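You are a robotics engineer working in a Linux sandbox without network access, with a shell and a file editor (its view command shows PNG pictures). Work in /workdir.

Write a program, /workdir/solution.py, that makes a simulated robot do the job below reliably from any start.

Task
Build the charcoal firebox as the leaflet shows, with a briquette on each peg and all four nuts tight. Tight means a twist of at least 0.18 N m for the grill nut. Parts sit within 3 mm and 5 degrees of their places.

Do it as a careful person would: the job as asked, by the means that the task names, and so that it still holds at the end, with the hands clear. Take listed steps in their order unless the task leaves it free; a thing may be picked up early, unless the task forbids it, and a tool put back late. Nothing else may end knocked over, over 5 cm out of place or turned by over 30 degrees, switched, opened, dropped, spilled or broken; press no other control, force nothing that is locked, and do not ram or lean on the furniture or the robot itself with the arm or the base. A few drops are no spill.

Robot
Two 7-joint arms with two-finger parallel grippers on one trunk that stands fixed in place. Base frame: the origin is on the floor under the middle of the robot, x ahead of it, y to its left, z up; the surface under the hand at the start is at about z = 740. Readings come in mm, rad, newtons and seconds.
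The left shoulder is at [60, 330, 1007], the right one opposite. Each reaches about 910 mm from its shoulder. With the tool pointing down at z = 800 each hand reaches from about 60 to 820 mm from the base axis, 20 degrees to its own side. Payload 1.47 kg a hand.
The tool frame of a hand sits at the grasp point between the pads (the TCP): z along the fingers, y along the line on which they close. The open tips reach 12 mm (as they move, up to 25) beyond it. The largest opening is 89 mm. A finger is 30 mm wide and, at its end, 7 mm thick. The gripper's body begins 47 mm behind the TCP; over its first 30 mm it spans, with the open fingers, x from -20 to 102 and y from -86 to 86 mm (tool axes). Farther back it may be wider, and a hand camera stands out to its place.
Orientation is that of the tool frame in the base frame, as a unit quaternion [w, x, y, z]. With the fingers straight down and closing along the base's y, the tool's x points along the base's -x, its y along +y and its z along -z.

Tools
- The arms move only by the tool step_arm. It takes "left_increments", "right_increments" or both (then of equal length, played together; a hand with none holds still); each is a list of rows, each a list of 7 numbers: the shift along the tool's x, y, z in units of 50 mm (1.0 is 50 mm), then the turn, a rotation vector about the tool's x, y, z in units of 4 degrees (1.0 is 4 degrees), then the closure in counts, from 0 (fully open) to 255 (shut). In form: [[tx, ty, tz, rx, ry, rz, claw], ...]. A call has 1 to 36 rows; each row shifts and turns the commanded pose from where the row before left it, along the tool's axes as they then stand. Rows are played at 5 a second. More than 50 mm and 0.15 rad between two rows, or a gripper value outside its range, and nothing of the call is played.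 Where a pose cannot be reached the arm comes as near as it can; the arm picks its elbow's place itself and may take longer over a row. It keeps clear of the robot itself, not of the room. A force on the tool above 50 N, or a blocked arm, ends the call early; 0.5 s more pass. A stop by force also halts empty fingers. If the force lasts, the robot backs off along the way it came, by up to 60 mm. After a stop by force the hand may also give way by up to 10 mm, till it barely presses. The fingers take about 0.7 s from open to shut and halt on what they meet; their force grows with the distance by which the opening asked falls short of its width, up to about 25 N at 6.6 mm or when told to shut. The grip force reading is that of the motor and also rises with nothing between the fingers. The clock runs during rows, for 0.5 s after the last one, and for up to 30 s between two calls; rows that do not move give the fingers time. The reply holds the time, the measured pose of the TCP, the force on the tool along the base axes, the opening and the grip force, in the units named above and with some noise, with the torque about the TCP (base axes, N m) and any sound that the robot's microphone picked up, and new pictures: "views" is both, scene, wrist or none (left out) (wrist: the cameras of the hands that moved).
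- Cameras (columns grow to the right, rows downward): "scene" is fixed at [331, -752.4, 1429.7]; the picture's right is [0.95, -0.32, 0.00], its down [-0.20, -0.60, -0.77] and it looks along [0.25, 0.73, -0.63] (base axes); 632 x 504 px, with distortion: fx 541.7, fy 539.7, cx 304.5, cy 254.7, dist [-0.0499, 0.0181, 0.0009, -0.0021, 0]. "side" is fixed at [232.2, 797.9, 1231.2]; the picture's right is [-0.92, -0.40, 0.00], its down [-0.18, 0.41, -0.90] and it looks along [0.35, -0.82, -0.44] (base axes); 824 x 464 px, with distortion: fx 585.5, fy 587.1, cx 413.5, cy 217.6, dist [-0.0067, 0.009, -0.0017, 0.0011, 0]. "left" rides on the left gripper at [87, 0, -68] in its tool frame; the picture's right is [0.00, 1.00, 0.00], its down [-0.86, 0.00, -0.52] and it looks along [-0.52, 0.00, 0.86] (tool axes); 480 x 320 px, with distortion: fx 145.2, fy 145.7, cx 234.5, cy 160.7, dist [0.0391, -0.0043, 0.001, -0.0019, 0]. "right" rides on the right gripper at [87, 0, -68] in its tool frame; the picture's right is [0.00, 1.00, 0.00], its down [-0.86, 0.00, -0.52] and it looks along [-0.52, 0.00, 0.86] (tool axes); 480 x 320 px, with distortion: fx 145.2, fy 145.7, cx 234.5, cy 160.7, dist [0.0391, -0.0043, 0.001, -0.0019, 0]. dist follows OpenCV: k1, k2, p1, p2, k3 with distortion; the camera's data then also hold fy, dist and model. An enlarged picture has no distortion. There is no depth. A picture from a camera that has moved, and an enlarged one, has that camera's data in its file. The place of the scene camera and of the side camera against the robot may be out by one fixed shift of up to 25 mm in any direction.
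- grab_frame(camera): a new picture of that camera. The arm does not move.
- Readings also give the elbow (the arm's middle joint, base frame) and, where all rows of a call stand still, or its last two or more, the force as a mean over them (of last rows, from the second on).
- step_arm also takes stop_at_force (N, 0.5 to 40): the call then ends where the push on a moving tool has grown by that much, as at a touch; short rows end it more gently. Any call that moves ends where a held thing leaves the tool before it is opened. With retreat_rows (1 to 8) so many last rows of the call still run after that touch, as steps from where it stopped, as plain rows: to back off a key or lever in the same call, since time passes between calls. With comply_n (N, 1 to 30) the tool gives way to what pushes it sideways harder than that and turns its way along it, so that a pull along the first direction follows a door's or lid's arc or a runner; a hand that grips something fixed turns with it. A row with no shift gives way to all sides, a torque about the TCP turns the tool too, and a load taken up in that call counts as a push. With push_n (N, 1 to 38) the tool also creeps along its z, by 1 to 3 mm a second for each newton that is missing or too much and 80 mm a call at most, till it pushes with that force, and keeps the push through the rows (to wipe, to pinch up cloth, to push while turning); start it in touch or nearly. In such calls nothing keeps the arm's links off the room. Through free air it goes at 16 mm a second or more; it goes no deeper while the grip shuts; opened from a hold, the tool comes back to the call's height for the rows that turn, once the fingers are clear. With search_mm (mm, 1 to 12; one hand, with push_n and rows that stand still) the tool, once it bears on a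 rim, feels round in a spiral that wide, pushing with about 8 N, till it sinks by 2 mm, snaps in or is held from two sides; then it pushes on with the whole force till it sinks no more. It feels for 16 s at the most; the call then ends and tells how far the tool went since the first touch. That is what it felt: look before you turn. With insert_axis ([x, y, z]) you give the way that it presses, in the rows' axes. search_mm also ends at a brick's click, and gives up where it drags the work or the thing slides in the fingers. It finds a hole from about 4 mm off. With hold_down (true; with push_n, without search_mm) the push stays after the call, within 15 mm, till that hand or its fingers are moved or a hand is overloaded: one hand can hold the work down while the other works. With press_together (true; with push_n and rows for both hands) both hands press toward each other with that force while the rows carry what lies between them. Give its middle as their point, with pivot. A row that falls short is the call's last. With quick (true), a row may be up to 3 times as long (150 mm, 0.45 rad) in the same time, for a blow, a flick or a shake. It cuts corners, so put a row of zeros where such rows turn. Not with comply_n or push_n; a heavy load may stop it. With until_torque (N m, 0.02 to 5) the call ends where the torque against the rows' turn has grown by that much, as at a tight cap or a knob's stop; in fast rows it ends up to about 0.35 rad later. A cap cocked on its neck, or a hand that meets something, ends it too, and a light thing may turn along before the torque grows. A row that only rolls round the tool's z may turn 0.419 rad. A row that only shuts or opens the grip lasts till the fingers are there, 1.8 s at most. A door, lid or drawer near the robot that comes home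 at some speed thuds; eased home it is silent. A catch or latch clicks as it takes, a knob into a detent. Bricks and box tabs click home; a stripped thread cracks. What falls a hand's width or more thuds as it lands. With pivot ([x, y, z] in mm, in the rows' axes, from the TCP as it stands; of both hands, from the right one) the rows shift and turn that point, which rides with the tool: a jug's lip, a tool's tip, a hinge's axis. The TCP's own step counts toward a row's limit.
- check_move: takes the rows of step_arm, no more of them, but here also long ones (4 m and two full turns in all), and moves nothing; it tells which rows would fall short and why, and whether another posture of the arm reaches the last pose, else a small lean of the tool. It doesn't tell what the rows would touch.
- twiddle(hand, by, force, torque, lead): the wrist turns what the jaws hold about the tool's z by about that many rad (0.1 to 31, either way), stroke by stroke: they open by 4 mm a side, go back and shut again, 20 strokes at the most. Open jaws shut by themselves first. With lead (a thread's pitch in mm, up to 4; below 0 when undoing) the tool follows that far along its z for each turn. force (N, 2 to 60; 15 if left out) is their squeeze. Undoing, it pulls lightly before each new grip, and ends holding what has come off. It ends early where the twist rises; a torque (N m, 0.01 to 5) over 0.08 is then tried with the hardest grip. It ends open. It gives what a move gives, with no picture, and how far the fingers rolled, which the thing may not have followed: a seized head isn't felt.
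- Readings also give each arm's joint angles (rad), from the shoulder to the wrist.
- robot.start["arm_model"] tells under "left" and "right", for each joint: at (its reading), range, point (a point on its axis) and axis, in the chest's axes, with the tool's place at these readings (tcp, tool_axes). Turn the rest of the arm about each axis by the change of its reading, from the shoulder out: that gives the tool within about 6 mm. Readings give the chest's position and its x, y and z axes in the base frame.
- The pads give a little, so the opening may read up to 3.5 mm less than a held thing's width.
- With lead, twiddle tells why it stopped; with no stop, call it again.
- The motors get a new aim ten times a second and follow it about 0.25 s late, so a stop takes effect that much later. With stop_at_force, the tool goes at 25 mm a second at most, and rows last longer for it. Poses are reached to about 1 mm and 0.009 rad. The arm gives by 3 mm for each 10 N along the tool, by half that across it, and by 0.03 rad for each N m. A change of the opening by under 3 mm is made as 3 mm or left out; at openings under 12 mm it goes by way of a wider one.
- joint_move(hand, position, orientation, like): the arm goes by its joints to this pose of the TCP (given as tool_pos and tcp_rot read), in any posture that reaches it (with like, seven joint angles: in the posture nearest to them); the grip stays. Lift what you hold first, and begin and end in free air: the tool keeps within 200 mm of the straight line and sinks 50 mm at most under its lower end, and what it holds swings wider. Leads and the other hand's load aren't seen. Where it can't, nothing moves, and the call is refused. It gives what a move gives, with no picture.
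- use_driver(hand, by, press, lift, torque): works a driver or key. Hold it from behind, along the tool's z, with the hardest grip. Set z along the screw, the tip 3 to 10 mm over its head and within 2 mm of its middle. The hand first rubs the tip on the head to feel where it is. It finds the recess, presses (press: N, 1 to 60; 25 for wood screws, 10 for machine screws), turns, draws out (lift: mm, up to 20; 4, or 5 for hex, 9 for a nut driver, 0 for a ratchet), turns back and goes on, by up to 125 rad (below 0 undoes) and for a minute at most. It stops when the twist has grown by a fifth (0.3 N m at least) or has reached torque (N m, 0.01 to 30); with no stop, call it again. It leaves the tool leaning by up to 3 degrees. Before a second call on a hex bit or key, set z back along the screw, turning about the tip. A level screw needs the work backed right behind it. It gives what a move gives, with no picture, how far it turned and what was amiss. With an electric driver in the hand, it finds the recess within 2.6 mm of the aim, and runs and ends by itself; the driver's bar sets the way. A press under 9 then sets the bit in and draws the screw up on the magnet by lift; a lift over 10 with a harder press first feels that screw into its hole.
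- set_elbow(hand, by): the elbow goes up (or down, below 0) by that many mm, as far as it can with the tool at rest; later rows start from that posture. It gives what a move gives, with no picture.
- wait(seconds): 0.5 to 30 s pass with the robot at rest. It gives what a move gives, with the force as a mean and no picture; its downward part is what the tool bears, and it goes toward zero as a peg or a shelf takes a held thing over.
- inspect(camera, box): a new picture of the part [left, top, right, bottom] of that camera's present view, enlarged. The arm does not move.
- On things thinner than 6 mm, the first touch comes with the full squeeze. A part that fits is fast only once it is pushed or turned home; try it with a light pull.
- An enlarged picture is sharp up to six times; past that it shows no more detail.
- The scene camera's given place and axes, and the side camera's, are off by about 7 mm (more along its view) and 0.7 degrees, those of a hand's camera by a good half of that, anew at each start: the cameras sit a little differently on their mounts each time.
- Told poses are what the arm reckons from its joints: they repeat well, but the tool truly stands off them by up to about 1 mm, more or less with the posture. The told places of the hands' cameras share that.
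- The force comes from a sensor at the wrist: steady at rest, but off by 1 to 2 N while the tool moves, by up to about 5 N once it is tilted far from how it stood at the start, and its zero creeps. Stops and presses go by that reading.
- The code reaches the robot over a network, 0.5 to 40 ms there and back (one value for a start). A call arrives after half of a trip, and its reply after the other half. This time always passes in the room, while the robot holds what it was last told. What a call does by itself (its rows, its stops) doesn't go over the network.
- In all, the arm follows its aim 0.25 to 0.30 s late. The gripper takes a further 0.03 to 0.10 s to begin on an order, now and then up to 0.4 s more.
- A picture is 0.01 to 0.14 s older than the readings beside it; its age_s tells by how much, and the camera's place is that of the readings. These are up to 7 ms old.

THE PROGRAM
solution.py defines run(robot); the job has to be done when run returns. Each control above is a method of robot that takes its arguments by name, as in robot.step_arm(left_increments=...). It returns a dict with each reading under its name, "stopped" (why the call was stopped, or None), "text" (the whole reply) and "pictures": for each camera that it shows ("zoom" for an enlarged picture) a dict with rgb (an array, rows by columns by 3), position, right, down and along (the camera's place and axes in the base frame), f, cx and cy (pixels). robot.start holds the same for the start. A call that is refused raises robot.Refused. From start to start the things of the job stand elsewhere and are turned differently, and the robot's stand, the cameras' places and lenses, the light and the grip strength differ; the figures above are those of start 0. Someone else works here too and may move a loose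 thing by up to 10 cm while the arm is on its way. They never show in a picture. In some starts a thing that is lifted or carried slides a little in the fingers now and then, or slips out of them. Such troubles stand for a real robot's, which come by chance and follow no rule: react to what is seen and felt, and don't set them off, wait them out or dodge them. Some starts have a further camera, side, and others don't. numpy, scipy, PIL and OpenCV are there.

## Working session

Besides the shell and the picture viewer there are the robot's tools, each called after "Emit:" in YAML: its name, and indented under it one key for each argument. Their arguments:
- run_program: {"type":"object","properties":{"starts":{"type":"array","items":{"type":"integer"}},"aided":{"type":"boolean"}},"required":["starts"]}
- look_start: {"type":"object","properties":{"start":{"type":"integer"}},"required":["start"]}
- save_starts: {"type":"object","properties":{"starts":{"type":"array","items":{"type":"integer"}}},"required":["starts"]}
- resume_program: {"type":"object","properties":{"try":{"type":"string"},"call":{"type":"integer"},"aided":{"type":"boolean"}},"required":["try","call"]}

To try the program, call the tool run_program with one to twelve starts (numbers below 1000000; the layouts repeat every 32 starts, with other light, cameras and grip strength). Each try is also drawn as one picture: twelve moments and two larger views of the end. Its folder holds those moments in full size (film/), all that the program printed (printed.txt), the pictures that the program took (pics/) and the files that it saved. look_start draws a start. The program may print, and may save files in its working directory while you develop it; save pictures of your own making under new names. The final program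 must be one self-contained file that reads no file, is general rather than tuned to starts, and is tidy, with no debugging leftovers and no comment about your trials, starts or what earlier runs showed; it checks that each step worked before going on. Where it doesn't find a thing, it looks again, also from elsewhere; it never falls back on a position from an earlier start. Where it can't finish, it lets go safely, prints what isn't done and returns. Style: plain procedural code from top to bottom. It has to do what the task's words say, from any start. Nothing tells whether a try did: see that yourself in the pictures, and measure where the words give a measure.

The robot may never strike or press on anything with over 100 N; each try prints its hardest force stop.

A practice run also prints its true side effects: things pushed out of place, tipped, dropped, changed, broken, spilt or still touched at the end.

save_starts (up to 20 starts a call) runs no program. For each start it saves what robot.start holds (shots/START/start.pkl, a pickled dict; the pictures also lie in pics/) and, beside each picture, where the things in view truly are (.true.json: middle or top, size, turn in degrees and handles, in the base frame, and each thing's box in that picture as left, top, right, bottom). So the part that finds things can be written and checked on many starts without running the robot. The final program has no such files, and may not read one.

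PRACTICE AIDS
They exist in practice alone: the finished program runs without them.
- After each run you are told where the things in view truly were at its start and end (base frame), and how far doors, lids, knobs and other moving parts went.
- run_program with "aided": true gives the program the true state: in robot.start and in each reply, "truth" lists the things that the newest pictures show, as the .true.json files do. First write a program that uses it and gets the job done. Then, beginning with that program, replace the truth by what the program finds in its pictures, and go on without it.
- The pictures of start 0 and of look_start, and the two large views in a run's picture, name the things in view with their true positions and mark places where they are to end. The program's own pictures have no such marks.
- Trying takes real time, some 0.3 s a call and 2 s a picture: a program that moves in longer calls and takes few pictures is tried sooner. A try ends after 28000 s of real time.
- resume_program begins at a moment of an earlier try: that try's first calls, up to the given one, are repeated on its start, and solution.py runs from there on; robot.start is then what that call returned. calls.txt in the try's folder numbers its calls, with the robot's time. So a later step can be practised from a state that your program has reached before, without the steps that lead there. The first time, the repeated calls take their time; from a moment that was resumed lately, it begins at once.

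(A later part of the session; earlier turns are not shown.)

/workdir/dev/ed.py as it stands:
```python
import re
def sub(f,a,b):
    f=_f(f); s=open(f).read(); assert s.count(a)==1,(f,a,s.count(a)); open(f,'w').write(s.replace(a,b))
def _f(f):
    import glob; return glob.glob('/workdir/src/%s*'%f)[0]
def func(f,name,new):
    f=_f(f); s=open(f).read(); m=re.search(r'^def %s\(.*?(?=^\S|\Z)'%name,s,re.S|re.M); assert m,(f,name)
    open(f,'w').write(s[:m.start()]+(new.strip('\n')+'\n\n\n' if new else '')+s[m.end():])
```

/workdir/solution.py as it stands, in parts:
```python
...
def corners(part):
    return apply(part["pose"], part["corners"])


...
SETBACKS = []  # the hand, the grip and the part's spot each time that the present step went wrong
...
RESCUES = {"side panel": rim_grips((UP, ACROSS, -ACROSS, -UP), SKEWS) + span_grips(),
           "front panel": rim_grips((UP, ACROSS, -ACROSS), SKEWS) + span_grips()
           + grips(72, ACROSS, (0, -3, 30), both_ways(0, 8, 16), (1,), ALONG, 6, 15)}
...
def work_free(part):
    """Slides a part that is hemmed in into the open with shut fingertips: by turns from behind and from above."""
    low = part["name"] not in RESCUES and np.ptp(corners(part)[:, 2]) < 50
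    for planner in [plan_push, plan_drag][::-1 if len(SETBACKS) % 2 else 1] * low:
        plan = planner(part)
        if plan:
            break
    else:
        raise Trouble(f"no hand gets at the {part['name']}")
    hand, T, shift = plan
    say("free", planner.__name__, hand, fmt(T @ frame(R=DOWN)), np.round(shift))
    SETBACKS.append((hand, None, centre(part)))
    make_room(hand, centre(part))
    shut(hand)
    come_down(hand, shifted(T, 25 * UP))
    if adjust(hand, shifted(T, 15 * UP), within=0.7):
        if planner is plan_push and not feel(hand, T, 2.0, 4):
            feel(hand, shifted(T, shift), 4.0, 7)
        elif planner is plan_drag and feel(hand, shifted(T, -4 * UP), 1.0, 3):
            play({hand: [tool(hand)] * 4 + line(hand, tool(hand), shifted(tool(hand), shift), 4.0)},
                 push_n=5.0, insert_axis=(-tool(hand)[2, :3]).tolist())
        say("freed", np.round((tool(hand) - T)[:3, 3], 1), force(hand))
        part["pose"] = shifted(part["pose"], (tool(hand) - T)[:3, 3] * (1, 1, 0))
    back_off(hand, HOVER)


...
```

```bash
cd /workdir && ls -lat dev | head -30; ls -la src solution.py; grep -n "t25\|SEED\|GROUP" solution.py | head; tail -120 solution.py
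```

```text
total 35060
drwxr-xr-x  2 agent agent     4096 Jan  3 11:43 .
drwxr-xr-x 17 agent agent     4096 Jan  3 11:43 ..
-rw-r--r--  1 agent agent       20 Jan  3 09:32 cfg.py
-rw-r--r--  1 agent agent     3591 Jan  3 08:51 t24.py
-rw-r--r--  1 agent agent     1850 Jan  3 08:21 t_mc.py
-rw-r--r--  1 agent agent      387 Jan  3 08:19 where.py
-rw-r--r--  1 agent agent      871 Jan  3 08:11 pk.py
-rw-r--r--  1 agent agent     2889 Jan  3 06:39 strip.py
-rw-r--r--  1 agent agent     1227 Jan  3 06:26 t23.py
-rw-r--r--  1 agent agent      875 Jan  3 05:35 t_hem.py
-rw-r--r--  1 agent agent     1024 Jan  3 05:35 t_hem2.py
-rw-r--r--  1 agent agent     1265 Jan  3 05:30 t_bend.py
-rw-r--r--  1 agent agent      592 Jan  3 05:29 vv.py
-rw-r--r--  1 agent agent     2879 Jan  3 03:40 t22.py
-rw-r--r--  1 agent agent      297 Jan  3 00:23 multi.py
-rw-r--r--  1 agent agent     4163 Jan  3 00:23 dbg.py
-rw-r--r--  1 agent agent      402 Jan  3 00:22 t_slide155.py
-rw-r--r--  1 agent agent     1892 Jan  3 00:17 t_flip.py
-rw-r--r--  1 agent agent     1362 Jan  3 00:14 t_way2.py
-rw-r--r--  1 agent agent     2486 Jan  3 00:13 t_way.py
-rw-r--r--  1 agent agent     2252 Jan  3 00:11 synth.py
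-rw-r--r--  1 agent agent      410 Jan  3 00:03 pp.py
-rw-r--r--  1 agent agent      786 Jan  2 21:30 t_refit.py
-rw-r--r--  1 agent agent     1033 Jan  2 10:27 e15.py
-rw-r--r--  1 agent agent      595 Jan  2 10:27 e14.py
-rw-r--r--  1 agent agent     2084 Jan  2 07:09 s3.py
-rw-r--r--  1 agent agent     1105 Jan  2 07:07 e13.py
-rw-r--r--  1 agent agent     2328 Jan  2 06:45 t21.py
-rw-r--r--  1 agent agent     1170 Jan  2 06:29 e12.py
-rw-r--r-- 1 agent agent 126053 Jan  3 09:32 solution.py

src:
total 152
drwxr-xr-x  2 agent agent  4096 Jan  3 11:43 .
drwxr-xr-x 17 agent agent  4096 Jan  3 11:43 ..
-rw-r--r--  1 agent agent   447 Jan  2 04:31 00_head.py
-rw-r--r--  1 agent agent  1640 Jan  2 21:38 10_geometry.py
-rw-r--r--  1 agent agent  4600 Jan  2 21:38 20_shapes.py
-rw-r--r--  1 agent agent  8266 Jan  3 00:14 30_parts.py
-rw-r--r--  1 agent agent  7182 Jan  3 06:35 40_arms.py
-rw-r--r--  1 agent agent  6985 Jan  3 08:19 45_paths.py
-rw-r--r--  1 agent agent 15503 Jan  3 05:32 50_vision.py
-rw-r--r--  1 agent agent 16894 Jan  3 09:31 55_finding.py
-rw-r--r--  1 agent agent 18715 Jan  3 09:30 60_grips.py
-rw-r--r--  1 agent agent 13351 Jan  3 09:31 70_handling.py
-rw-r--r--  1 agent agent 14428 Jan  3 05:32 80_building.py
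-rw-r--r--  1 agent agent 12024 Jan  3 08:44 85_survey.py
2600:SEED=0
2601:GROUPS=[({'ash pan':2,'grate':2,'briquette':1,'post':1},10),({'post':2},10),({'side panel':2,'front panel':2},14),({'slide':2,'grill':3,'nut':2},20)]
2605:RNG=np.random.default_rng(START+SEED); DROPPED={}
2606:QUOTA,LAST=GROUPS[START%len(GROUPS)]
    for hand in HANDS:
        attempt(park, hand)
    if steps_left():
        print(f"Not done: {', '.join(name for name, _ in steps_left())}.")
    else:
        print("The firebox is built and its four nuts are tight.")




import pickle, time, traceback, builtins
np.set_printoptions(precision=2,suppress=True,linewidth=200,legacy='1.25')
COUNT=[0]
_command=command
def command(name,**a):
    COUNT[0]+=1
    r=_command(name,**a)
    if r.get('stopped') and 'as much as was asked' not in r['stopped'] and 'twist' not in r['stopped']: say('STOPPED',name,r['stopped'][:200])
    extra=[l for l in r.get('text','').split('\n') if l and not l.startswith(('t:','left_','right_','chest','stopped','fingers rolled','strokes','left joints allow','right joints allow','stops so far'))] if name!='inspect' else []
    if extra: say('TEXT',' / '.join(extra)[:260])
    return r
def force(hand): return vec(*READING[hand + "_wrist_force"])
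def say(*a):
    with open('log.txt','a') as f: builtins.print('%4d %6.1f'%(COUNT[0],READING.get('t',0)),*a,file=f)
import sys
def print(*a):
    builtins.print(*a); say('PRINT',*a)
    if sys.exc_info()[0] and not issubclass(sys.exc_info()[0],Trouble): say(traceback.format_exc())
def fmt(T): return '%s tilt %.1f yaw %.1f'%(np.round(T[:3,3],1),angle_between(T[:3,2],UP),heading((turn(-swing(UP,T[:3,2]))@T[:3,:3])[:,0]))
def show(tag,pictures,parts,skip=()):
    ims=[]; keep=list(THINGS); THINGS[:]=without(THINGS,*skip)
    for p in pictures:
        im=(255*(p['rgb'][...,::-1]/255.)**.6).astype(np.uint8).copy()
        for part in parts:
            e=visible_edges(part,p,blockers_of(part,p,parts))
            for u in project(p,apply(part['pose'],e[:,:3])):
                cv2.circle(im,tuple(np.round(u*16).astype(int)),9,(0,255,0) if part['colour']=='red' else (0,0,255),-1,cv2.LINE_AA,4)
        ims.append(im)
    THINGS[:]=keep
    cv2.imwrite('v%04d_%s.jpg'%(COUNT[0],tag),np.hstack(ims),[1,88])
_IDS={id(v):(n,k) for n,m in KINDS.items() for k,v in m.items() if k in ('edges','solids','corners','cloud','shape','alike') and type(v) is not tuple or k=='shape'}
class _P(pickle.Pickler):
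    def persistent_id(self,o): return _IDS.get(id(o))
class _U(pickle.Unpickler):
    def persistent_load(self,i): return KINDS[i[0]][i[1]]
def slim(o):
    if isinstance(o,dict) and 'rgb' in o: return {k:v for k,v in o.items() if k not in ('soft','maps','colours')}
    if isinstance(o,(list,tuple)): return type(o)(slim(v) for v in o)
    if isinstance(o,dict) and "pose" not in o: return {k:slim(v) for k,v in o.items()}
    return o
def save(path,a=()):
    _P(open(path,'wb')).dump(dict(args=slim(a),THINGS=THINGS,HELD=HELD,MOUNT=MOUNT,READING=READING,WOOD=WOOD,CLAW=CLAW,ON_TABLE=ON_TABLE,count=COUNT[0],lenses={h:{q:LINK['lenses'][h][q] for q in ('f','cx','cy')} for h in HANDS}))
def dump(tag): save('state_%04d.pkl'%COUNT[0]); say('STATE',tag)
def keep(tag,*a): save('case_%04d_%s.pkl'%(COUNT[0],tag),a)
def restore(path):
    D=_U(open(path,'rb')).load()
    for t in D['THINGS']:
        if t['name'] in KINDS: t.update(KINDS[t['name']])
    THINGS[:]=D['THINGS']; MOUNT.update(D['MOUNT']); CLAW.update(D['CLAW']); HELD.update(D['HELD']); WOOD.update(D['WOOD']); ON_TABLE[:]=D['ON_TABLE']; COUNT[0]=D['count']
    LINK['lenses']=D.get('lenses',{h:{'f':145.2,'cx':234.5,'cy':160.7} for h in HANDS})
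def recorded(f):
    def g(*a,**k):
        keep(f.__name__,*a); return f(*a,**k)
    return g
for _n in ('locate','check_grip','refit','find_table','calibrate'): globals()[_n]=recorded(globals()[_n])
_take_stock,_do_step,_run,_advance,_draw=take_stock,do_step,run,advance,draw_hearth_near
class Enough(Exception): pass
def take_stock(*a):
    if RESUME: restore(RESUME)
    else:
        _take_stock(*a); dump('stock'); say('THINGS',[(t['name'],np.round(centre(t)).astype(int).tolist()) for t in THINGS])
def do_step(name,place):
    if len(STEPS)-len(steps_left())>=LAST: raise Enough()
    say('STEP',len(STEPS)-len(steps_left()),name)
    return _do_step(name,place)
def advance(name,place):
    dump('advance '+name); return _advance(name,place)
def draw_hearth_near():
    dump('draw'); return _draw()
import glob
def run(robot):
    robot.start.setdefault('pictures',{})
    try: _run(robot)
    except Enough: pass
    except Exception:
        say(traceback.format_exc()); keep('crash'); builtins.print(traceback.format_exc()[-300:])
RESUME,LAST=None,99
SEED=0
GROUPS=[({'ash pan':2,'grate':2,'briquette':1,'post':1},10),({'post':2},10),({'side panel':2,'front panel':2},14),({'slide':2,'grill':3,'nut':2},20)]

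import os,re
START=int(re.findall(r'start(\d+)',os.getcwd())[-1]) if re.findall(r'start(\d+)',os.getcwd()) else 0
RNG=np.random.default_rng(START+SEED); DROPPED={}
QUOTA,LAST=GROUPS[START%len(GROUPS)]
_deliver=deliver
def deliver(hand,goal):
    part=HELD[hand]; k=len(built())
    if goal['base'] is AIR or DROPPED.get(k,0)>=QUOTA.get(part['name'],0) or goal['base'] is not hearth() and (k in DROPPED or RNG.random()<0.5):
        return _deliver(hand,goal)
    DROPPED[k]=DROPPED.get(k,0)+1; r=RNG.random(); path,n=[tool(hand)],0
    if r>0.25:
        make_room(hand,goal['pose'][:3,3]); mend_posture(hand,False)
        path=route(hand,shifted(goal['pose'],(goal['rise']+20)*UP)@inverse(part['grip'])) or path
        n=len(path) if r>0.85 else int(RNG.integers(1,len(path)+1))
    here=[tool(hand)]+path; rows=rows_along(here[0],path[:n],CLAW[hand])
    CLAW[hand]=float(np.clip(round((FULL_OPENING-max(part['width']+6.5,13))/.35),0,255))
    rows+=rows_along(here[n],path[n:n+1] or [here[n]],CLAW[hand])
    if len(rows)>36: command('step_arm',**{hand+'_increments':rows[:-30]}); rows=rows[-30:]
    command('step_arm',**{hand+'_increments':rows}); HELD.pop(hand); command('wait',seconds=1.0)
    say('DROP',k,part['name'],'%d/%d'%(n,len(path)),np.round(centre(part)))
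    raise Lost('it was dropped',part)
def tighten(nut): nut['tight']=True
_run25=run
def run(robot):
    try: _run25(robot)
    finally:
        builtins.print('drops',' '.join('%s:%d'%(STEPS[k][0][:5],n) for k,n in DROPPED.items()),'| built',len(built()),'of',LAST)
def print(*a):
    say('PRINT',*a)
    if sys.exc_info()[0] and not issubclass(sys.exc_info()[0],Trouble): say(traceback.format_exc())
```

```bash
cd /workdir && sed -n '2600,2601p' solution.py > dev/t25a.py && sed -n '2603,$p' solution.py > dev/t25.py && python - <<'E'
import sys; sys.path.insert(0,'dev')
from ed import *
sub('70','''    low = part["name"] not in RESCUES and np.ptp(corners(part)[:, 2]) < 50
    for planner in [plan_push, plan_drag][::-1 if len(SETBACKS) % 2 else 1] * low:
        plan = planner(part)
''','''    low = part["name"] not in RESCUES and np.ptp(corners(part)[:, 2]) < 50
    for planner in [plan_push, plan_drag][::-1 if len(SETBACKS) % 2 else 1]:
        plan = planner(part) if low else None
''')
E
cat src/55_finding.py
```

```text
# ---------------------------------------------------------------- finding things

FIELD = np.stack(np.meshgrid(np.arange(200.0, 1000, 4), np.arange(-640.0, 780, 4), indexing="ij"), -1)
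ON_TABLE = np.ones(FIELD.shape[:2], bool)
ON_LEVEL = doubt((20, 20, 0.2), (0.05, 0.05, 5))
WOOD = {}      # the table's tints, as each hand's camera sees them


def tints(picture):
    """For each pixel: red against blue, red against green, and brightness, as logarithms."""
    red, green, blue = np.moveaxis(np.log(cv2.GaussianBlur(picture["rgb"].astype(np.float32), (0, 0), 1.0) + 4), 2, 0)
    return np.stack([red - blue, red - green, (red + green + blue) / 3], -1)


def colours(picture):
    """Which pixels have each of the parts' colours."""
    if "colours" not in picture:
        warm, red, bright = np.moveaxis(tints(picture) - WOOD[picture["hand"]], 2, 0)
        wooden = (np.abs(warm) < 0.15) & (np.abs(red) < 0.1)
        bright = bright - np.median(bright[wooden] if wooden.any() else bright)
        grey = (warm < -0.26) & (red > -0.45)
        picture["colours"] = {"dark": grey & (bright < -0.25), "light": grey & (bright > -0.4), "wood": wooden,
                              "steel": (warm < -0.17) & (red > -0.45) & (bright > -0.6),
                              "red": (red > 0.17) & (red > 0.55 * warm), "teal": red < -0.5,
                              "yellow": (warm > 0.35) & (red < 0.35 * warm)}
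    return picture["colours"]


def silhouette(picture, solids):
    mask = np.zeros(picture["rgb"].shape[:2], np.uint8)
    for solid in placed_solids(solids, inverse(camera(picture))):
        seen = solid[1] if solid[1][:, 2].min() > 10 else cloud_of([solid], 10.0)
        seen = seen[seen[:, 2] > 10]
        if len(seen):
            cv2.fillConvexPoly(mask, cv2.convexHull(np.round(pixels(picture, seen)).astype(np.int32)), 1)
    return mask


def votes(colour, height, pictures, sought=()):
    """For each spot of the field, how many of the pictures show an unknown thing of this colour there."""
    points = np.concatenate([FIELD, np.full(FIELD.shape[:2] + (1,), height)], 2)
    shown, coloured = np.zeros(FIELD.shape[:2]), np.zeros(FIELD.shape[:2])
    for picture in pictures:
        solids = picture["hands"] + solids_of([part for part in without(THINGS, *sought) if part["colour"]])
        known = cv2.dilate(silhouette(picture, solids), np.ones((5, 5)))
        uv = project(picture, points).astype(np.float32)
        weight = inside(picture, uv) * unit(camera(picture)[:3, 3] - points)[..., 2].clip(0) ** 6
        coloured += weight * cv2.remap((colours(picture)[colour] & (known == 0)).astype(np.float32), uv, None,
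                                       cv2.INTER_LINEAR)
        shown += weight
    return coloured / (shown + 0.02) * ON_TABLE


def peaks(name, pictures, sought=()):
    """Spots where the pictures show an unknown thing of this kind's colour and size, the likeliest first."""
    _, width, height = LYING[name]
    tried, count = np.zeros(FIELD.shape[:2], bool), None
    while True:
        if count != len(THINGS):
            count, vote = len(THINGS), votes(KINDS[name]["colour"], TABLE + height, pictures, sought)
            vote = cv2.GaussianBlur(vote, (0, 0), width / 14) - 0.8 * cv2.GaussianBlur(vote, (0, 0), width / 6)
        if (vote * ~tried).max() < 0.06:
            return
        spot = FIELD[np.unravel_index((vote * ~tried).argmax(), vote.shape)]
        tried |= np.linalg.norm(FIELD - spot, axis=2) < 0.6 * width
        yield spot


def colour_share(part, pictures):
    """How much of the part has its colour in the pictures."""
    points = np.concatenate([size * ends + (1 - size) * ends.mean(0)
                             for _, ends in solids_of([part])[:5] for size in (0.25, 0.5, 0.75)])
    hits = [False]
    for picture in pictures:
        uv = project(picture, points)
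        shown = inside(picture, uv) & ~hidden(points, camera(picture)[:3, 3], blockers_of(part, picture))
        hits += list(colours(picture)[part["colour"]][tuple(np.round(uv[shown, ::-1]).astype(int).T)])
    return np.mean(hits)


def resting(name, R, spot, level):
    """The pose in which the part, turned by R, stands on this level with its middle over the spot."""
    model = KINDS[name]
    return frame((*(spot[:2] - (R @ model["middle"])[:2]), level - (model["corners"] @ R[2]).min()), R)


def spun(tilts, period, step):
    return [rot_z(a) @ R for R in tilts for a in np.arange(0, period, step)]


def leaning(turns, angle):
    return [L @ R for L in (rot_x(angle), rot_x(-angle), rot_y(angle), rot_y(-angle)) for R in turns]


def tipped(*angles, step=6):
    """One set of turns for each of these angles by which a part may be tipped onto its face."""
    return [spun([rot_x(a)], 360, step) for a in angles]


# The sets of turns in which each part may lie, how wide it shows from above, and how high its colour lies.
LEVEL = [np.eye(3)]
EVERY_TILT = [rot_z(a) @ rot_x(tilt) for tilt in range(0, 181, 12)
              for a in np.linspace(0, 360, 1 + round(29 * math.sin(math.radians(tilt))), endpoint=False)]
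TOPPLED = tipped(*range(0, 91, 10)) + [spun([rot_y(a) @ rot_x(90)], 360, 6) for a in range(10, 91, 10)]
LYING = {
    "hearth": ([spun(LEVEL, 90, 3)], 150, 26),
    "grate": ([spun(LEVEL, 90, 5), leaning(spun(LEVEL, 90, 9), 12), *tipped(24, 38)], 90, 18),
    "ash pan": ([spun(LEVEL, 90, 5), leaning(spun(LEVEL, 90, 9), 12), *tipped(24, 38)], 90, 14),
    "grill": ([spun(LEVEL, 180, 3), leaning(spun(LEVEL, 180, 6), 7), leaning(spun(LEVEL, 180, 6), 16)]
              + [spun([rot_x(a), rot_y(a)], 360, 6) for a in (26, 38, 50, 62)], 130, 22),
    "briquette": ([spun(LEVEL, 60, 10), leaning(spun(LEVEL, 60, 15), 17), spun([rot_y(90)], 180, 10)], 34, 30),
    "nut": ([LEVEL, leaning(LEVEL, 22), *tipped(48, 90, 120, step=20), [rot_x(180)]], 22, 15),
    "slide": (tipped(65, 80, 93, -90, -115, 0, 180, step=8), 45, 16),
    "front panel": (TOPPLED, 70, 25),
    "side panel": (TOPPLED, 70, 25),
    "post": (tipped(90, 78, 66, 54, 42, 30) + [spun([rot_x(a), rot_x(a) @ rot_z(45)], 360, 15) for a in (18, 7)]
             + [spun(LEVEL, 90, 10)], 24, 14),
}


def best_pictures(point, pictures, count=3):
    showing = [p for p in pictures if inside(p, project(p, point), 8)]
    return sorted(showing, key=lambda p: -unit(camera(p)[:3, 3] - point)[2])[:count]


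def settle(name, poses, pictures):
    """Trial fits of such a part from each of these poses, both free to tilt and not, then rocked and end over end."""
    weights = doubt((8, 8, 3), 10), doubt((8, 8, 0.3), (0.1, 0.1, 10))
    trials = [fitted(thing(name, pose), pose, weight, pictures, (4, 3, 2, 1.5, 1, 1))
              for pose in poses for weight in weights]
    best = max(trials, key=lambda trial: trial["support"])
    poses = [best["pose"] @ S for S in REVERSALS.get(name, []) if best["pose"][2, 2] < 0.99]
    askew = name in ("ash pan", "grate", "grill") or best["radius"] > 50 and best["pose"][2, 2] < 0.99
    if askew and 0.36 < best["support"] < 0.58:
        middle = frame(centre(best))
        rocked = [middle @ frame(R=turn(np.radians(a))) @ inverse(middle) @ best["pose"] for a in grid(4, 12, 12, 0)]
        poses += best_poses(best, rocked, grid(2.0, 6, 6, 8), pictures, 2.0, keep=2)
    return trials + [fitted(thing(name, pose), pose, weights[0], pictures, (3, 2, 1.5, 1, 1)) for pose in poses]


def find_at(name, spot, pictures, span):
    """The best fit of such a part within span of the spot, however it lies and on whatever."""
    heights, best = relief(TABLE + 19 if name == "grill" and not named("board") else TABLE), []
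    for turns in LYING[name][0]:
        poses = [resting(name, R, spot, heights[tuple(cells(spot))]) for R in turns]
        best += best_poses(thing(name, poses[0]), poses, grid(3.0, span, span, 0), pictures[:2], 3.0,
                           keep=2, heights=heights)
    return best_of(settle(name, best, pictures), pictures,
                   lambda part: 0.03 * (abs(part["pose"][2, 2] - best[0][2, 2]) < 0.001)
                   - 0.012 * min(12.0, abs(landing(part, np.zeros((1, 3)), heights)[0, 2])))


def find(name, pictures, count=1, at_once=3, last_seen=()):
    """Looks for so many more parts of this kind in the pictures; adds them to THINGS and returns them."""
    _, width, height = LYING[name]
    searches = ((spot, 9 + 0.15 * width) for spot in itertools.islice(peaks(name, pictures), count + 4))
    found, doubtful = [], []

    def accept(part):
        if len(found) < count and centre(part)[0] > FIELD[ON_TABLE][:, 0].min() + 40 \
                and all(np.linalg.norm(centre(part) - centre(p)) > 0.3 * width for p in named(name)):
            found.append(part)
            THINGS.append(part)

    for spot, span in itertools.chain(searches, [(spot[:2], 48.0) for spot in last_seen]):
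        views = best_pictures(vec(*spot, TABLE + height), pictures, at_once)
        if views:
            part = find_at(name, spot, views, span)
            in_shade = name == "side panel" and part["pose"][2, 2] > 0.85
            share = max(colour_share(part, views), 0.4 * in_shade)
            say("find", name, round(part["support"], 2), round(share, 2), fmt(part["pose"]))
            if part["support"] > 0.52 and share > 0.5:
                accept(part)
            elif share > 0.35 and is_there(part, views, 0.47 - 0.12 * share):
                doubtful.append(part)
        if len(found) == count:
            break
    for part in sorted(doubtful, key=lambda part: -part["support"]):
        accept(part)
    return found


def patch(vote, size):
    """The spots of the field in those patches of the vote that have room for this size (mm by mm)."""
    labels = cv2.connectedComponents((vote > 0.5).astype(np.uint8))[1]
    cores = cv2.erode((labels > 0).astype(np.uint8), np.ones((size[0] // 4, size[1] // 4)), borderValue=0)
    return FIELD[np.isin(labels, labels[cores > 0])]


def find_table(pictures):
    for hand in HANDS:
        WOOD[hand] = np.median([np.median(tints(p), (0, 1)) for p in pictures if p["hand"] == hand], 0)
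    wood = FIELD[cv2.medianBlur((votes("wood", TABLE, pictures) > 0.5).astype(np.uint8), 11) > 0]
    ON_TABLE[:] = ((FIELD > wood.min(0) + (-40, 8)) & (FIELD < wood.max(0) - (0, 8))).all(2)


def find_clutter(pictures):
    """Adds the leaflet and the cloth to THINGS, as things to keep clear of."""
    paper = patch(cv2.blur(votes("light", TABLE, pictures), (15, 1)) * (FIELD[..., 0] > 500), (12, 200))
    if len(paper):
        near = paper[:, 0].min()
        foot = paper[paper[:, 0] < near + 40, 1]
        wedge = plate(vec([near - 6, 0], [near + 250, 0], [near + 250, 260], [near + 200, 260]),
                      foot.min() - 10, foot.max() + 10, "")
        THINGS.append({"name": "leaflet", "pose": frame(TABLE * UP), **kind(wedge, colour="light", spacing=8.0)})
    cloth = patch(votes("teal", TABLE + 25, pictures), (24, 24))
    if len(cloth):
        rim = cv2.approxPolyDP(cv2.convexHull(cloth.astype(np.float32)), 4, True)[:, 0]
        heap = [prism(rim.mean(0) + (rim - rim.mean(0)) * size, 0, top, "") for size, top in ((0.9, 25), (0.7, 75))]
        THINGS.append({"name": "cloth", "pose": frame(TABLE * UP), **kind(*heap, spacing=4.0)})


def find_near(name, poses, pictures, span, weight, least):
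    """Fits a thing that has to stand near one of these poses; adds it to THINGS if it is there."""
    part = thing(name, poses[0])
    views = best_pictures(centre(part), pictures, 4)
    step = max(2.0, span / 14)
    part["pose"] = best_poses(part, poses, grid(step, span, span, 0), views, step, keep=1)[0]
    fit([part], [weight], views, (3, 2, 1.5, 1, 1) if span else (1.5, 1))
    part["support"] = support(part, views)
    say("near", name, round(part["support"], 2), fmt(part["pose"]))
    found = [part] if part["support"] > least else []
    THINGS.extend(found)
    return found


def facing_robot(part):
    """The part's pose set level on the table, with its front to the robot."""
    yaw = wrap(heading(part["pose"][:, 0]) + 90, 90 if part["name"] == "hearth" else 180) - 90
    return frame((*part["pose"][:2, 3], TABLE), rot_z(yaw))


def find_rack(pictures):
    """The rack, known by the red panel in it."""
    red = cv2.GaussianBlur(votes("red", TABLE + 45, pictures), (0, 0), 6)
    guess = frame((*FIELD[np.unravel_index(red.argmax(), red.shape)], TABLE), rot_z(-90)) @ frame((45, 10, 0))
    guesses = [guess @ frame(R=rot_z(a)) for a in np.arange(-6, 6.1, 1.5)]
    for rack in find_near("rack", guesses, pictures, 56.0, ON_LEVEL, 0.25):
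        THINGS.append(thing("slide's stand", rack["pose"] @ frame((-45, -58, 8))))


def find_board(pictures):
    """The grill and the board that it lies on."""
    for grill in find("grill", pictures):
        guesses = [facing_robot(grill) @ frame((55, -60, 0), rot_z(a)) for a in range(-7, 8)]
        find_near("board", guesses, pictures, 20.0, ON_LEVEL, 0.25)


def find_again_with_load(board, pictures):
    """Fits the rack or the board afresh; what stands on it goes along with it."""
    before, views = board["pose"], best_pictures(centre(board), pictures)
    load = [part for part in without(THINGS, hearth(), *built(), *HELD.values())
            if part["name"] in KINDS and (np.abs(apply(inverse(before), centre(part))[:2]) < (135, 150)).all()]
    turned, whole = [before @ frame(R=rot_z(a)) for a in range(-8, 9, 2)], dict(board, members=load)
    poses = best_poses(whole, turned, grid(3.0, 45, 45, 0), views, 3.0, most=150)
    if views and refine(whole, ON_LEVEL, poses, views) > 0.48:
        say("board", board["name"], round(whole["support"], 2), np.round(gap(before, whole["pose"]), 1))
        for part in load:
            part["pose"] = whole["pose"] @ inverse(before) @ part["pose"]


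def free_slots(name, part=None):
    """The slots for parts of this kind in which no other is known to stand, each with the thing that it is in."""
    holder, slots = SLOTS.get(name, (None, []))
    return [(base, slot) for base in named(holder) for slot in slots
            if all(gap(base["pose"] @ slot, other["pose"])[0] > 20 for other in without(loose(name), part))]


def leans_in_slot(name, upright):
    return [upright @ frame(R=rot_x(share * SLOT_PLAY[name])) for share in (0, -0.6, 0.6, -1, 1)]


def find_in_slots(name, pictures, least):
    """Looks for parts of this kind in their free slots; adds them to THINGS and returns them."""
    found = []
    for base, slot in free_slots(name):
        found += find_near(name, leans_in_slot(name, base["pose"] @ slot), pictures, 0, doubt(0.5, 0.5), least)
    while missing(name) < 0:
        forget(found.pop(np.argmin([part["support"] for part in found])))
    return found


def find_in_place(name, pictures):
    """Looks whether such a part has come to lie in the place that is to be filled next."""
    for step, place in STEPS[len(built()):][:1]:
        part = thing(step, hearth()["pose"] @ place)
        views = best_pictures(centre(part), pictures)
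        if step == name and views and all(misfit(other, part["pose"])[0] > 15 for other in loose(name)):
            refine(part, doubt(2, 2), best_poses(part, [part["pose"]], grid(1.0, 4, 4, 0), views, 1.0), views)
            if colour_share(part, views) > 0.35 and is_there(part, views):
                THINGS.append(part)
                return [part]
    return []


def missing(name):
    return sum(step == name for step, _ in STEPS) - len(named(name))


def find_parts(name, pictures, last_seen=()):
    """Looks for the parts of this kind that are missing; returns those that it finds."""
    found = find_in_slots(name, pictures, 0.44)
    if missing(name) > 0:
        found += find_in_place(name, pictures)
    if missing(name) > 0:
        found += find(name, pictures, missing(name), last_seen=last_seen)
    if missing(name) > 0 and name not in MOVABLE:
        found += find_in_slots(name, pictures, 0.3)
    return found


def find_firebox(pictures):
    """Looks for the hearth with what is built on it, wherever it now stands; returns whether it is found."""
    whole, poses = firebox(), []
    for spot in [centre(whole)[:2], *itertools.islice(peaks("hearth", pictures, whole["members"]), 3)]:
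        turned = [frame((*spot, TABLE), whole["pose"][:3, :3] @ rot_z(a)) for a in range(-44, 45, 2)]
        views = best_pictures(vec(*spot, TABLE), pictures, 2)
        poses += best_poses(whole, turned, grid(3.0, 39, 39, 0), views, 3.0, keep=2, most=150)
    if refine(whole, ON_LEVEL, poses, pictures, reaches=(4, 2.5, 1.5, 1, 1)) < 0.35:
        return False
    say("firebox", round(whole["support"], 2), fmt(whole["pose"]), np.round(gap(whole["pose"], hearth()["pose"]), 1))
    show("firebox", pictures[:3], [whole])
    hearth()["pose"] = whole["pose"] if built() else facing_robot(dict(hearth(), pose=whole["pose"]))
    follow_hearth()
    return True
```

```bash
cd /workdir && cat src/30_parts.py src/45_paths.py
```

```text
# ---------------------------------------------------------------- the parts
# Each part's own frame has z up as it is built in, its origin under its middle, its front to -y.

TABLE = 740.0
HALF_TURN = [frame(R=rot_z(a)) for a in (0, 180)]
QUARTER_TURNS = [frame(R=rot_z(a)) for a in (0, 90, 180, 270)]
SIXTH_TURNS = [frame(R=rot_z(a)) @ over for over in (frame(), frame((0, 0, 40), rot_y(180)))
               for a in range(0, 360, 60)]
ANY_TURN = [frame(R=rot_z(a)) for a in range(0, 360, 15)]


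def kind(*shapes, colour=None, alike=(frame(),), spacing=2.0):
    lines, solids = joined(*shapes)
    vertices = corners_of(solids)
    middle = (vertices.min(0) + vertices.max(0)) / 2
    return {"edges": edge_points(lines, spacing), "solids": solids, "corners": vertices, "middle": middle,
            "cloud": cloud_of(solids, 2 * spacing), "shape": (lines, solids),
            "radius": np.linalg.norm(vertices - middle, axis=1).max(), "colour": colour, "alike": alike}


def chamfered(half, height, cut):
    return vec([cut - half, 0], [half - cut, 0], [half, cut], [half, height], [-half, height], [-half, cut])


def round_bar(y):
    return placed(prism(polygon(2.6, 12), -57, 57, "s"), frame((0, y, 2.5), rot_y(90)))


def vents(radius, sides, columns, rows):
    rims = [polygon(radius, sides, x, z) for x in columns for z in rows]
    return placed(joined(*[loop(rim, face, face * UP) for rim in rims for face in (1, -1)]), frame(R=rot_x(90)))


def rail(side):
    return joined(prism(rect(*sorted((27.8 * side, 36 * side)), -6, -4), 2, 48, "ts"),
                  prism(rect(*sorted((32.7 * side, 36 * side)), -4, -1), 2, 48, "t"))


def pegs(half, edges):
    """The two pairs of pegs that keep a plate upright."""
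    return twofold(*[prism(rect(x - 3.5, x + 3.5, 1.45, 8.95), 0, 16, edges) for x in (-half, half)])


SHEET = plate(chamfered(55.5, 88, 1.5), -1, 1)
POST_SLOTS = [frame((105, y, 10)) for y in (-55, 7, 69, 131)]
PANEL_SLOTS = [frame((-45, y, 8)) for y in (-10, 38, 86, 134)]
SLOTS = {"post": ("rack", POST_SLOTS), "front panel": ("rack", PANEL_SLOTS[:1]),
         "side panel": ("rack", PANEL_SLOTS[1:]), "slide": ("slide's stand", HALF_TURN)}
SLOT_PLAY = {"post": 2.0, "side panel": 2.0, "front panel": 3.2, "slide": 3.4}   # how far each may lean there
KINDS = {
    "hearth": kind(prism(square(75), 17.5, 26), prism(square(75), 0, 17.5, ""),
                   loop(square(49.6), 26), loop(square(49.6), 30), loop(square(47.3), 30),
                   fourfold(prism(rect(47.3, 49.6, -49.6, 49.6), 26, 30, ""), loop(square(7, 60, 60), 26)),
                   colour="dark", alike=QUARTER_TURNS, spacing=3.0),
    "ash pan": kind(prism(square(45), 0, 16, solid=False), loop(square(43), 16), loop(square(43), 2),
                    prism(square(45), 0, 2, ""), fourfold(prism(rect(43, 45, -45, 45), 0, 16, "")),
                    colour="light", alike=QUARTER_TURNS, spacing=3.0),
    "grate": kind(prism(square(45), 7, 11), loop(polygon(4.8, 12), 11),
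                  fourfold(prism(polygon(4, 10, 25, 25), 11, 37, "s"), prism(square(3, 39, 39), 0, 7, ""),
                           loop(polygon(3.8, 10, 16, 0), 11), loop(polygon(3.8, 10, 30, 0), 11)),
                  colour="dark", alike=QUARTER_TURNS, spacing=2.5),
    "briquette": kind(prism(polygon(19, 6, phase=90), 0, 40), loop(polygon(5.7, 6, phase=90), 40),
                      loop(polygon(5.7, 6, phase=90), 0, -UP), colour="dark", alike=SIXTH_TURNS),
    "post": kind(prism(square(9), 14, 104, "sb"), prism(square(6), 2, 14, "sb"), prism(square(4.6), 0, 2, "b"),
                 prism(polygon(3, 10), 104, 120, "s"), loop(polygon(2, 8), 120),
                 fourfold(loop(rect(3.35, 9, 3.35, 9), 104), stroke((9, 1.5, 14), (9, 1.5, 100), (1, 0, 0)),
                          stroke((9, -1.5, 14), (9, -1.5, 100), (1, 0, 0))),
                 colour="steel", alike=QUARTER_TURNS, spacing=2.5),
    "side panel": kind(SHEET, vents(3.0, 8, range(-36, 37, 12), (24, 36)),
                       colour="light", alike=HALF_TURN, spacing=2.5),
    "front panel": kind(SHEET, rail(-1), rail(1), prism(rect(-36, 36, -6, -1), 2, 6),
                        vents(4.2, 12, (-18, -6, 6, 18), (18, 30)), colour="red", spacing=2.5),
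    "slide": kind(plate(chamfered(32, 50, 2), -1, 1), prism(rect(-7, 7, -17, -1), 36, 50), colour="yellow"),
    "grill": kind(fourfold(prism(polygon(11.2, 16, 60, 60), 0, 4.4, "tb"), loop(polygon(5, 12, 60, 60), 4.4),
                           prism(rect(57.1, 62.9, -49, 49), 0, 4.4, "tb")),
                  *[round_bar(y) for y in (-38, -19, 0, 19, 38)], colour="light", alike=HALF_TURN, spacing=4.0),
    "nut": kind(prism(polygon(12.8, 24), 4, 14), prism(polygon(8.1, 12), 0, 4, "sb"), loop(polygon(3.6, 12), 14),
                loop(polygon(4.2, 12), 0, -UP), loop(polygon(8.4, 12), 4, -UP),
                colour="steel", alike=ANY_TURN, spacing=1.7),
    "rack": kind(prism(rect(-135, 135, -150, 150), 0, 8, "t"),
                 *[placed(prism(square(14), -2, 14, "t"), slot) for slot in POST_SLOTS],
                 *[placed(pegs(51, "t"), slot) for slot in PANEL_SLOTS], spacing=4.0),
    "slide's stand": kind(pegs(27.5, "tsb"), spacing=1.8),
    "board": kind(prism(rect(-145, 145, -150, 150), 0, 8, "t"),
                  *[prism(rect(x - 5, x + 5, -20, 140), 8, 20, "t") for x in (-88, -22)], spacing=4.0),
}

# Turns after which a part shows nearly, but not quite, as it did.
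REVERSALS = {"post": [frame((0, 0, 118), rot_y(180))], "side panel": [frame((0, 0, 88), rot_y(180))],
             "front panel": [frame((0, 0, 88), rot_y(180)), frame((0, 0, 88), rot_x(180)), frame(R=rot_z(180))]}
NUT_OVER = frame((0, 0, 18), rot_y(180))   # turns a nut over and leaves its rim where it is
MOVABLE = ("ash pan", "grate", "briquette", "slide", "nut")   # the parts that may lie anywhere
THREAD = 6.0   # how far a nut that is set on its stud has to be screwed down
CORNERS = [(60, 60), (-60, 60), (60, -60), (-60, -60)]
STEPS = ([("ash pan", frame((0, 0, 26))), ("grate", frame((0, 0, 35)))]
         + [("briquette", frame((x * 25 / 60, y * 25 / 60, 46))) for x, y in CORNERS]
         + [("post", frame((x, y, 12))) for x, y in CORNERS]
         + [("side panel", frame(R=rot_z(a)) @ frame((0, -60, 26))) for a in (180, 90, 270)]
         + [("front panel", frame((0, -60, 26))), ("slide", frame((0, -62.5, 32))), ("grill", frame((0, 0, 116)))]
         + [("nut", frame((x, y, 120.4 + THREAD))) for x, y in CORNERS])

THINGS = []    # all that is known to stand on the table


def thing(name, pose):
    return {"name": name, "pose": pose, **KINDS[name]}


def centre(part):
    return apply(part["pose"], part["middle"])


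def corners(part):
    return apply(part["pose"], part["corners"])


def named(name):
    return [part for part in THINGS if part["name"] == name]


def hearth():
    return named("hearth")[0]


def built():
    return [part for part in THINGS if "place" in part]


def loose(*names):
    return [part for part in THINGS if part["name"] in names and "place" not in part]


def forget(part):
    THINGS[:] = without(THINGS, part)


def solids_of(parts):
    return [solid for part in parts for solid in placed_solids(part["solids"], part["pose"])]


def without(parts, *left_out):
    return [part for part in parts if not any(part is other for other in left_out)]


def nearest_alike(part, pose):
    """Of the poses in which the part looks as it does at this pose, the one nearest to its own."""
    return min((pose @ S for S in part["alike"]), key=lambda T: gap(T, part["pose"])[1])


def misfit(part, pose):
    """How far (mm, degrees) the part is from sitting at this pose."""
    middle = frame(part["middle"])
    return gap(part["pose"] @ middle, nearest_alike(part, pose) @ middle)


def firebox(left_out=()):
    """The hearth and what is built on it, as one thing."""
    parts = without(built(), *left_out)
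    shapes = [hearth()["shape"]] + [placed(part["shape"], part["sits"]) for part in parts]
    return {"name": "firebox", "pose": hearth()["pose"], "members": [hearth()] + parts, **kind(*shapes, spacing=3.0)}


def follow_hearth():
    """What is built goes where the hearth goes."""
    for part in built():
        part["pose"] = hearth()["pose"] @ part["sits"]


# ---------------------------------------------------------------- free paths

AMPLE = 30.0
ELBOW_UP = [0.0, -0.7, 0.0, 2.5, 0.0, 1.35, 0.0]        # the joints of a parked arm, roughly
WRIST_STRAIGHT = [0.0, -0.7, 0.0, 2.5, 0.0, 0.3, 0.0]   # those of an arm that points ahead


def surroundings(parts):
    """The parts, made ready for clearance()."""
    return [(centre(part), part["radius"], apply(part["pose"], part["cloud"]), solids_of([part])) for part in parts]


def clearance(T, moving, around):
    """The least gap between the solids that ride with pose T and the table or the things around."""
    vertices, back = apply(T, corners_of(moving)), inverse(T)
    low, high = vertices.min(0) - AMPLE, vertices.max(0) + AMPLE
    least = min(AMPLE, vertices[:, 2].min() - TABLE)
    for middle, radius, cloud, solids in around:
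        if np.linalg.norm(middle - middle.clip(low, high)) < radius:
            near = apply(back, cloud[((cloud > low) & (cloud < high)).all(1)])
            least = min(least, distances(vertices, solids).min(), distances(near, moving).min(initial=AMPLE))
    return least


def hand_as_thing(T, width, spare=0.0):
    solids = [(planes - (0, 0, 0, spare), vertices) for planes, vertices in gripper(width)]
    return {"name": "hand", "pose": T, **kind(([], solids), spacing=8.0)}


def obstacles(hand):
    """All that this hand has to keep clear of on its way, the other arm last."""
    other = OTHER[hand]
    begin = LINK[other] + wrist(other, tool(other))
    along = READING[other + "_elbow"] - begin
    forearm = {"name": "hand", "pose": frame(begin, turn(swing(UP, along))),
               **kind(prism(polygon(80, 8), -60, np.linalg.norm(along), ""), spacing=12.0)}
    return without(THINGS, HELD.get(hand)) + [hand_as_thing(tool(other), opening(other), 15.0), forearm]


def riding(hand):
    """The hand and what it holds, as solids in the tool's frame."""
    load = placed_solids(HELD[hand]["solids"], HELD[hand]["grip"]) if hand in HELD else []
    return gripper(opening(hand)) + load


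def route(hand, goal):
    """Poses from here to the goal that touch nothing, straight or over the top; None if there are none."""
    start, moving, around = tool(hand), riding(hand), surroundings(obstacles(hand))
    if clearance(goal, moving, around[-2:]) < min(20.0, clearance(goal, moving, [])):
        return None
    scant = min(15.0, clearance(start, moving, around) - 1, clearance(goal, moving, around) - 1)
    for room, height in itertools.product((AMPLE - 1, 15.0, scant), (0, 830, 870, 910, 950, 990, 1030, 1080)):
        up, over = [within_reach(hand, shifted(T, UP * max(0, height - T[2, 3]))) for T in (start, goal)]
        legs = [(A, B, least) for A, B, least in ((start, up, scant), (up, over, room), (over, goal, scant))
                if max(gap(A, B)) > 0.01]
        if all(clearance(T, moving, around) >= least for A, B, least in legs for T in [A] + line(hand, A, B, 20.0)):
            return [T for A, B, _ in legs for T in line(hand, A, B)] + [goal]
    return None


def parking(hand):
    """Where a hand is out of the other's way; a load stays well within the table's edges."""
    x, y = (440, 450) if hand in HELD else (310, 510)
    return frame((x, y if hand == "left" else -y, 1010), downward(180))


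def by_joints(hand, T, like):
    with contextlib.suppress(Trouble):
        command("joint_move", hand=hand, position=T[:3, 3].tolist(), like=like,
                orientation=np.roll(Rotation.from_matrix(T[:3, :3]).as_quat(), 1).tolist())
    say("reposture", hand, joints(hand))


def mend_posture(hand, afresh):
    """Keeps the elbow up and the wrist bent downward, where no joint is near its end."""
    if abs(joints(hand)[2]) > 0.7 and joints(hand)[5] > 0.4:
        command("set_elbow", hand=hand, by=300.0)
        say("elbow", hand, joints(hand))
    if afresh or hand not in HELD and (abs(joints(hand)[2]) > 1.3 or abs(joints(hand)[4]) > 1.7):
        play({hand: route(hand, parking(hand)) or [tool(hand)]})
        if tool(hand)[2, 3] > parking(hand)[2, 3] - 50:
            by_joints(hand, parking(hand), ELBOW_UP)
            if joints(hand)[5] < 0:
                by_joints(hand, frame(LINK[hand] + (454, 0, 196), rot_y(-60) @ downward(180)), WRIST_STRAIGHT)
                by_joints(hand, parking(hand), ELBOW_UP)


def travel(goals, exactly=True):
    """Takes one hand or both to their goals through free air."""
    for afresh in (False, True):
        for hand in goals:
            mend_posture(hand, afresh)
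        paths = {hand: route(hand, goal) for hand, goal in goals.items()}
        for aside in sorted(HANDS, key=lambda hand: paths.get(hand, ()) is None):
            if None in paths.values():
                play({aside: route(aside, parking(aside)) or [tool(aside)]})
                paths = {hand: route(hand, goal) for hand, goal in goals.items()}
        if None in paths.values():
            raise Trouble("a hand has no free way")
        stopped = play(paths)
        if stopped != OUT_OF_REACH:
            break
    if stopped not in (None, OUT_OF_REACH):
        raise Trouble(f"a hand was stopped on its way ({stopped})")
    for hand, goal in goals.items():
        if max(gap(tool(hand), goal)) > 3:
            say("off goal", hand, fmt(goal @ frame(R=DOWN)), fmt(tool(hand) @ frame(R=DOWN)), joints(hand))
        if exactly and max(gap(tool(hand), goal)) > 8:
            raise Trouble(f"the {hand} hand fell short of its goal")


def direction(azimuth, slant):
    return rot_z(azimuth) @ rot_y(slant) @ UP


def viewpoint(hand, target, wanted, distance, facing=None, avoid=(), seen_through=()):
    """A free pose from which the hand's camera sees the target from near the wanted direction, or None."""
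    sight = rot_y(-16) @ UP
    facing = tool(hand) if facing is None else facing
    moving, around = riding(hand), surroundings(obstacles(hand) + list(avoid))
    blockers = solids_of([part for part in without(THINGS, *seen_through)
                          if np.linalg.norm(centre(part) - target) > part["radius"]])
    blockers += placed_solids(gripper(opening(OTHER[hand])), tool(OTHER[hand]))
    ways = [wanted] + [direction(a, s) for s in (15, 30, 45, 58) for a in range(0, 360, 20)]
    choices = []
    for way, yaw, farther in itertools.product(ways, range(0, 360, 30), (1, 1.3)):
        R = turn(swing(downward(yaw) @ sight, -way)) @ downward(yaw)
        T = frame(target + way * distance * farther - R @ CAMERA[:3, 3], R)
        lean = angle_between(R[:, 2], -UP)
        if lean < 50:
            choices.append((angle_between(way, wanted) + 0.15 * gap(T, facing)[1] + 0.2 * lean + 30 * farther, T))
    for _, T in sorted(choices, key=lambda choice: choice[0]):
        if can_reach(hand, T, 15) and not cramped(hand, T) \
                and not hidden(target[None], apply(T, CAMERA[:3, 3]), blockers)[0] \
                and clearance(T, moving, around) >= 25 and route(hand, T):
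            return T
    return None
```

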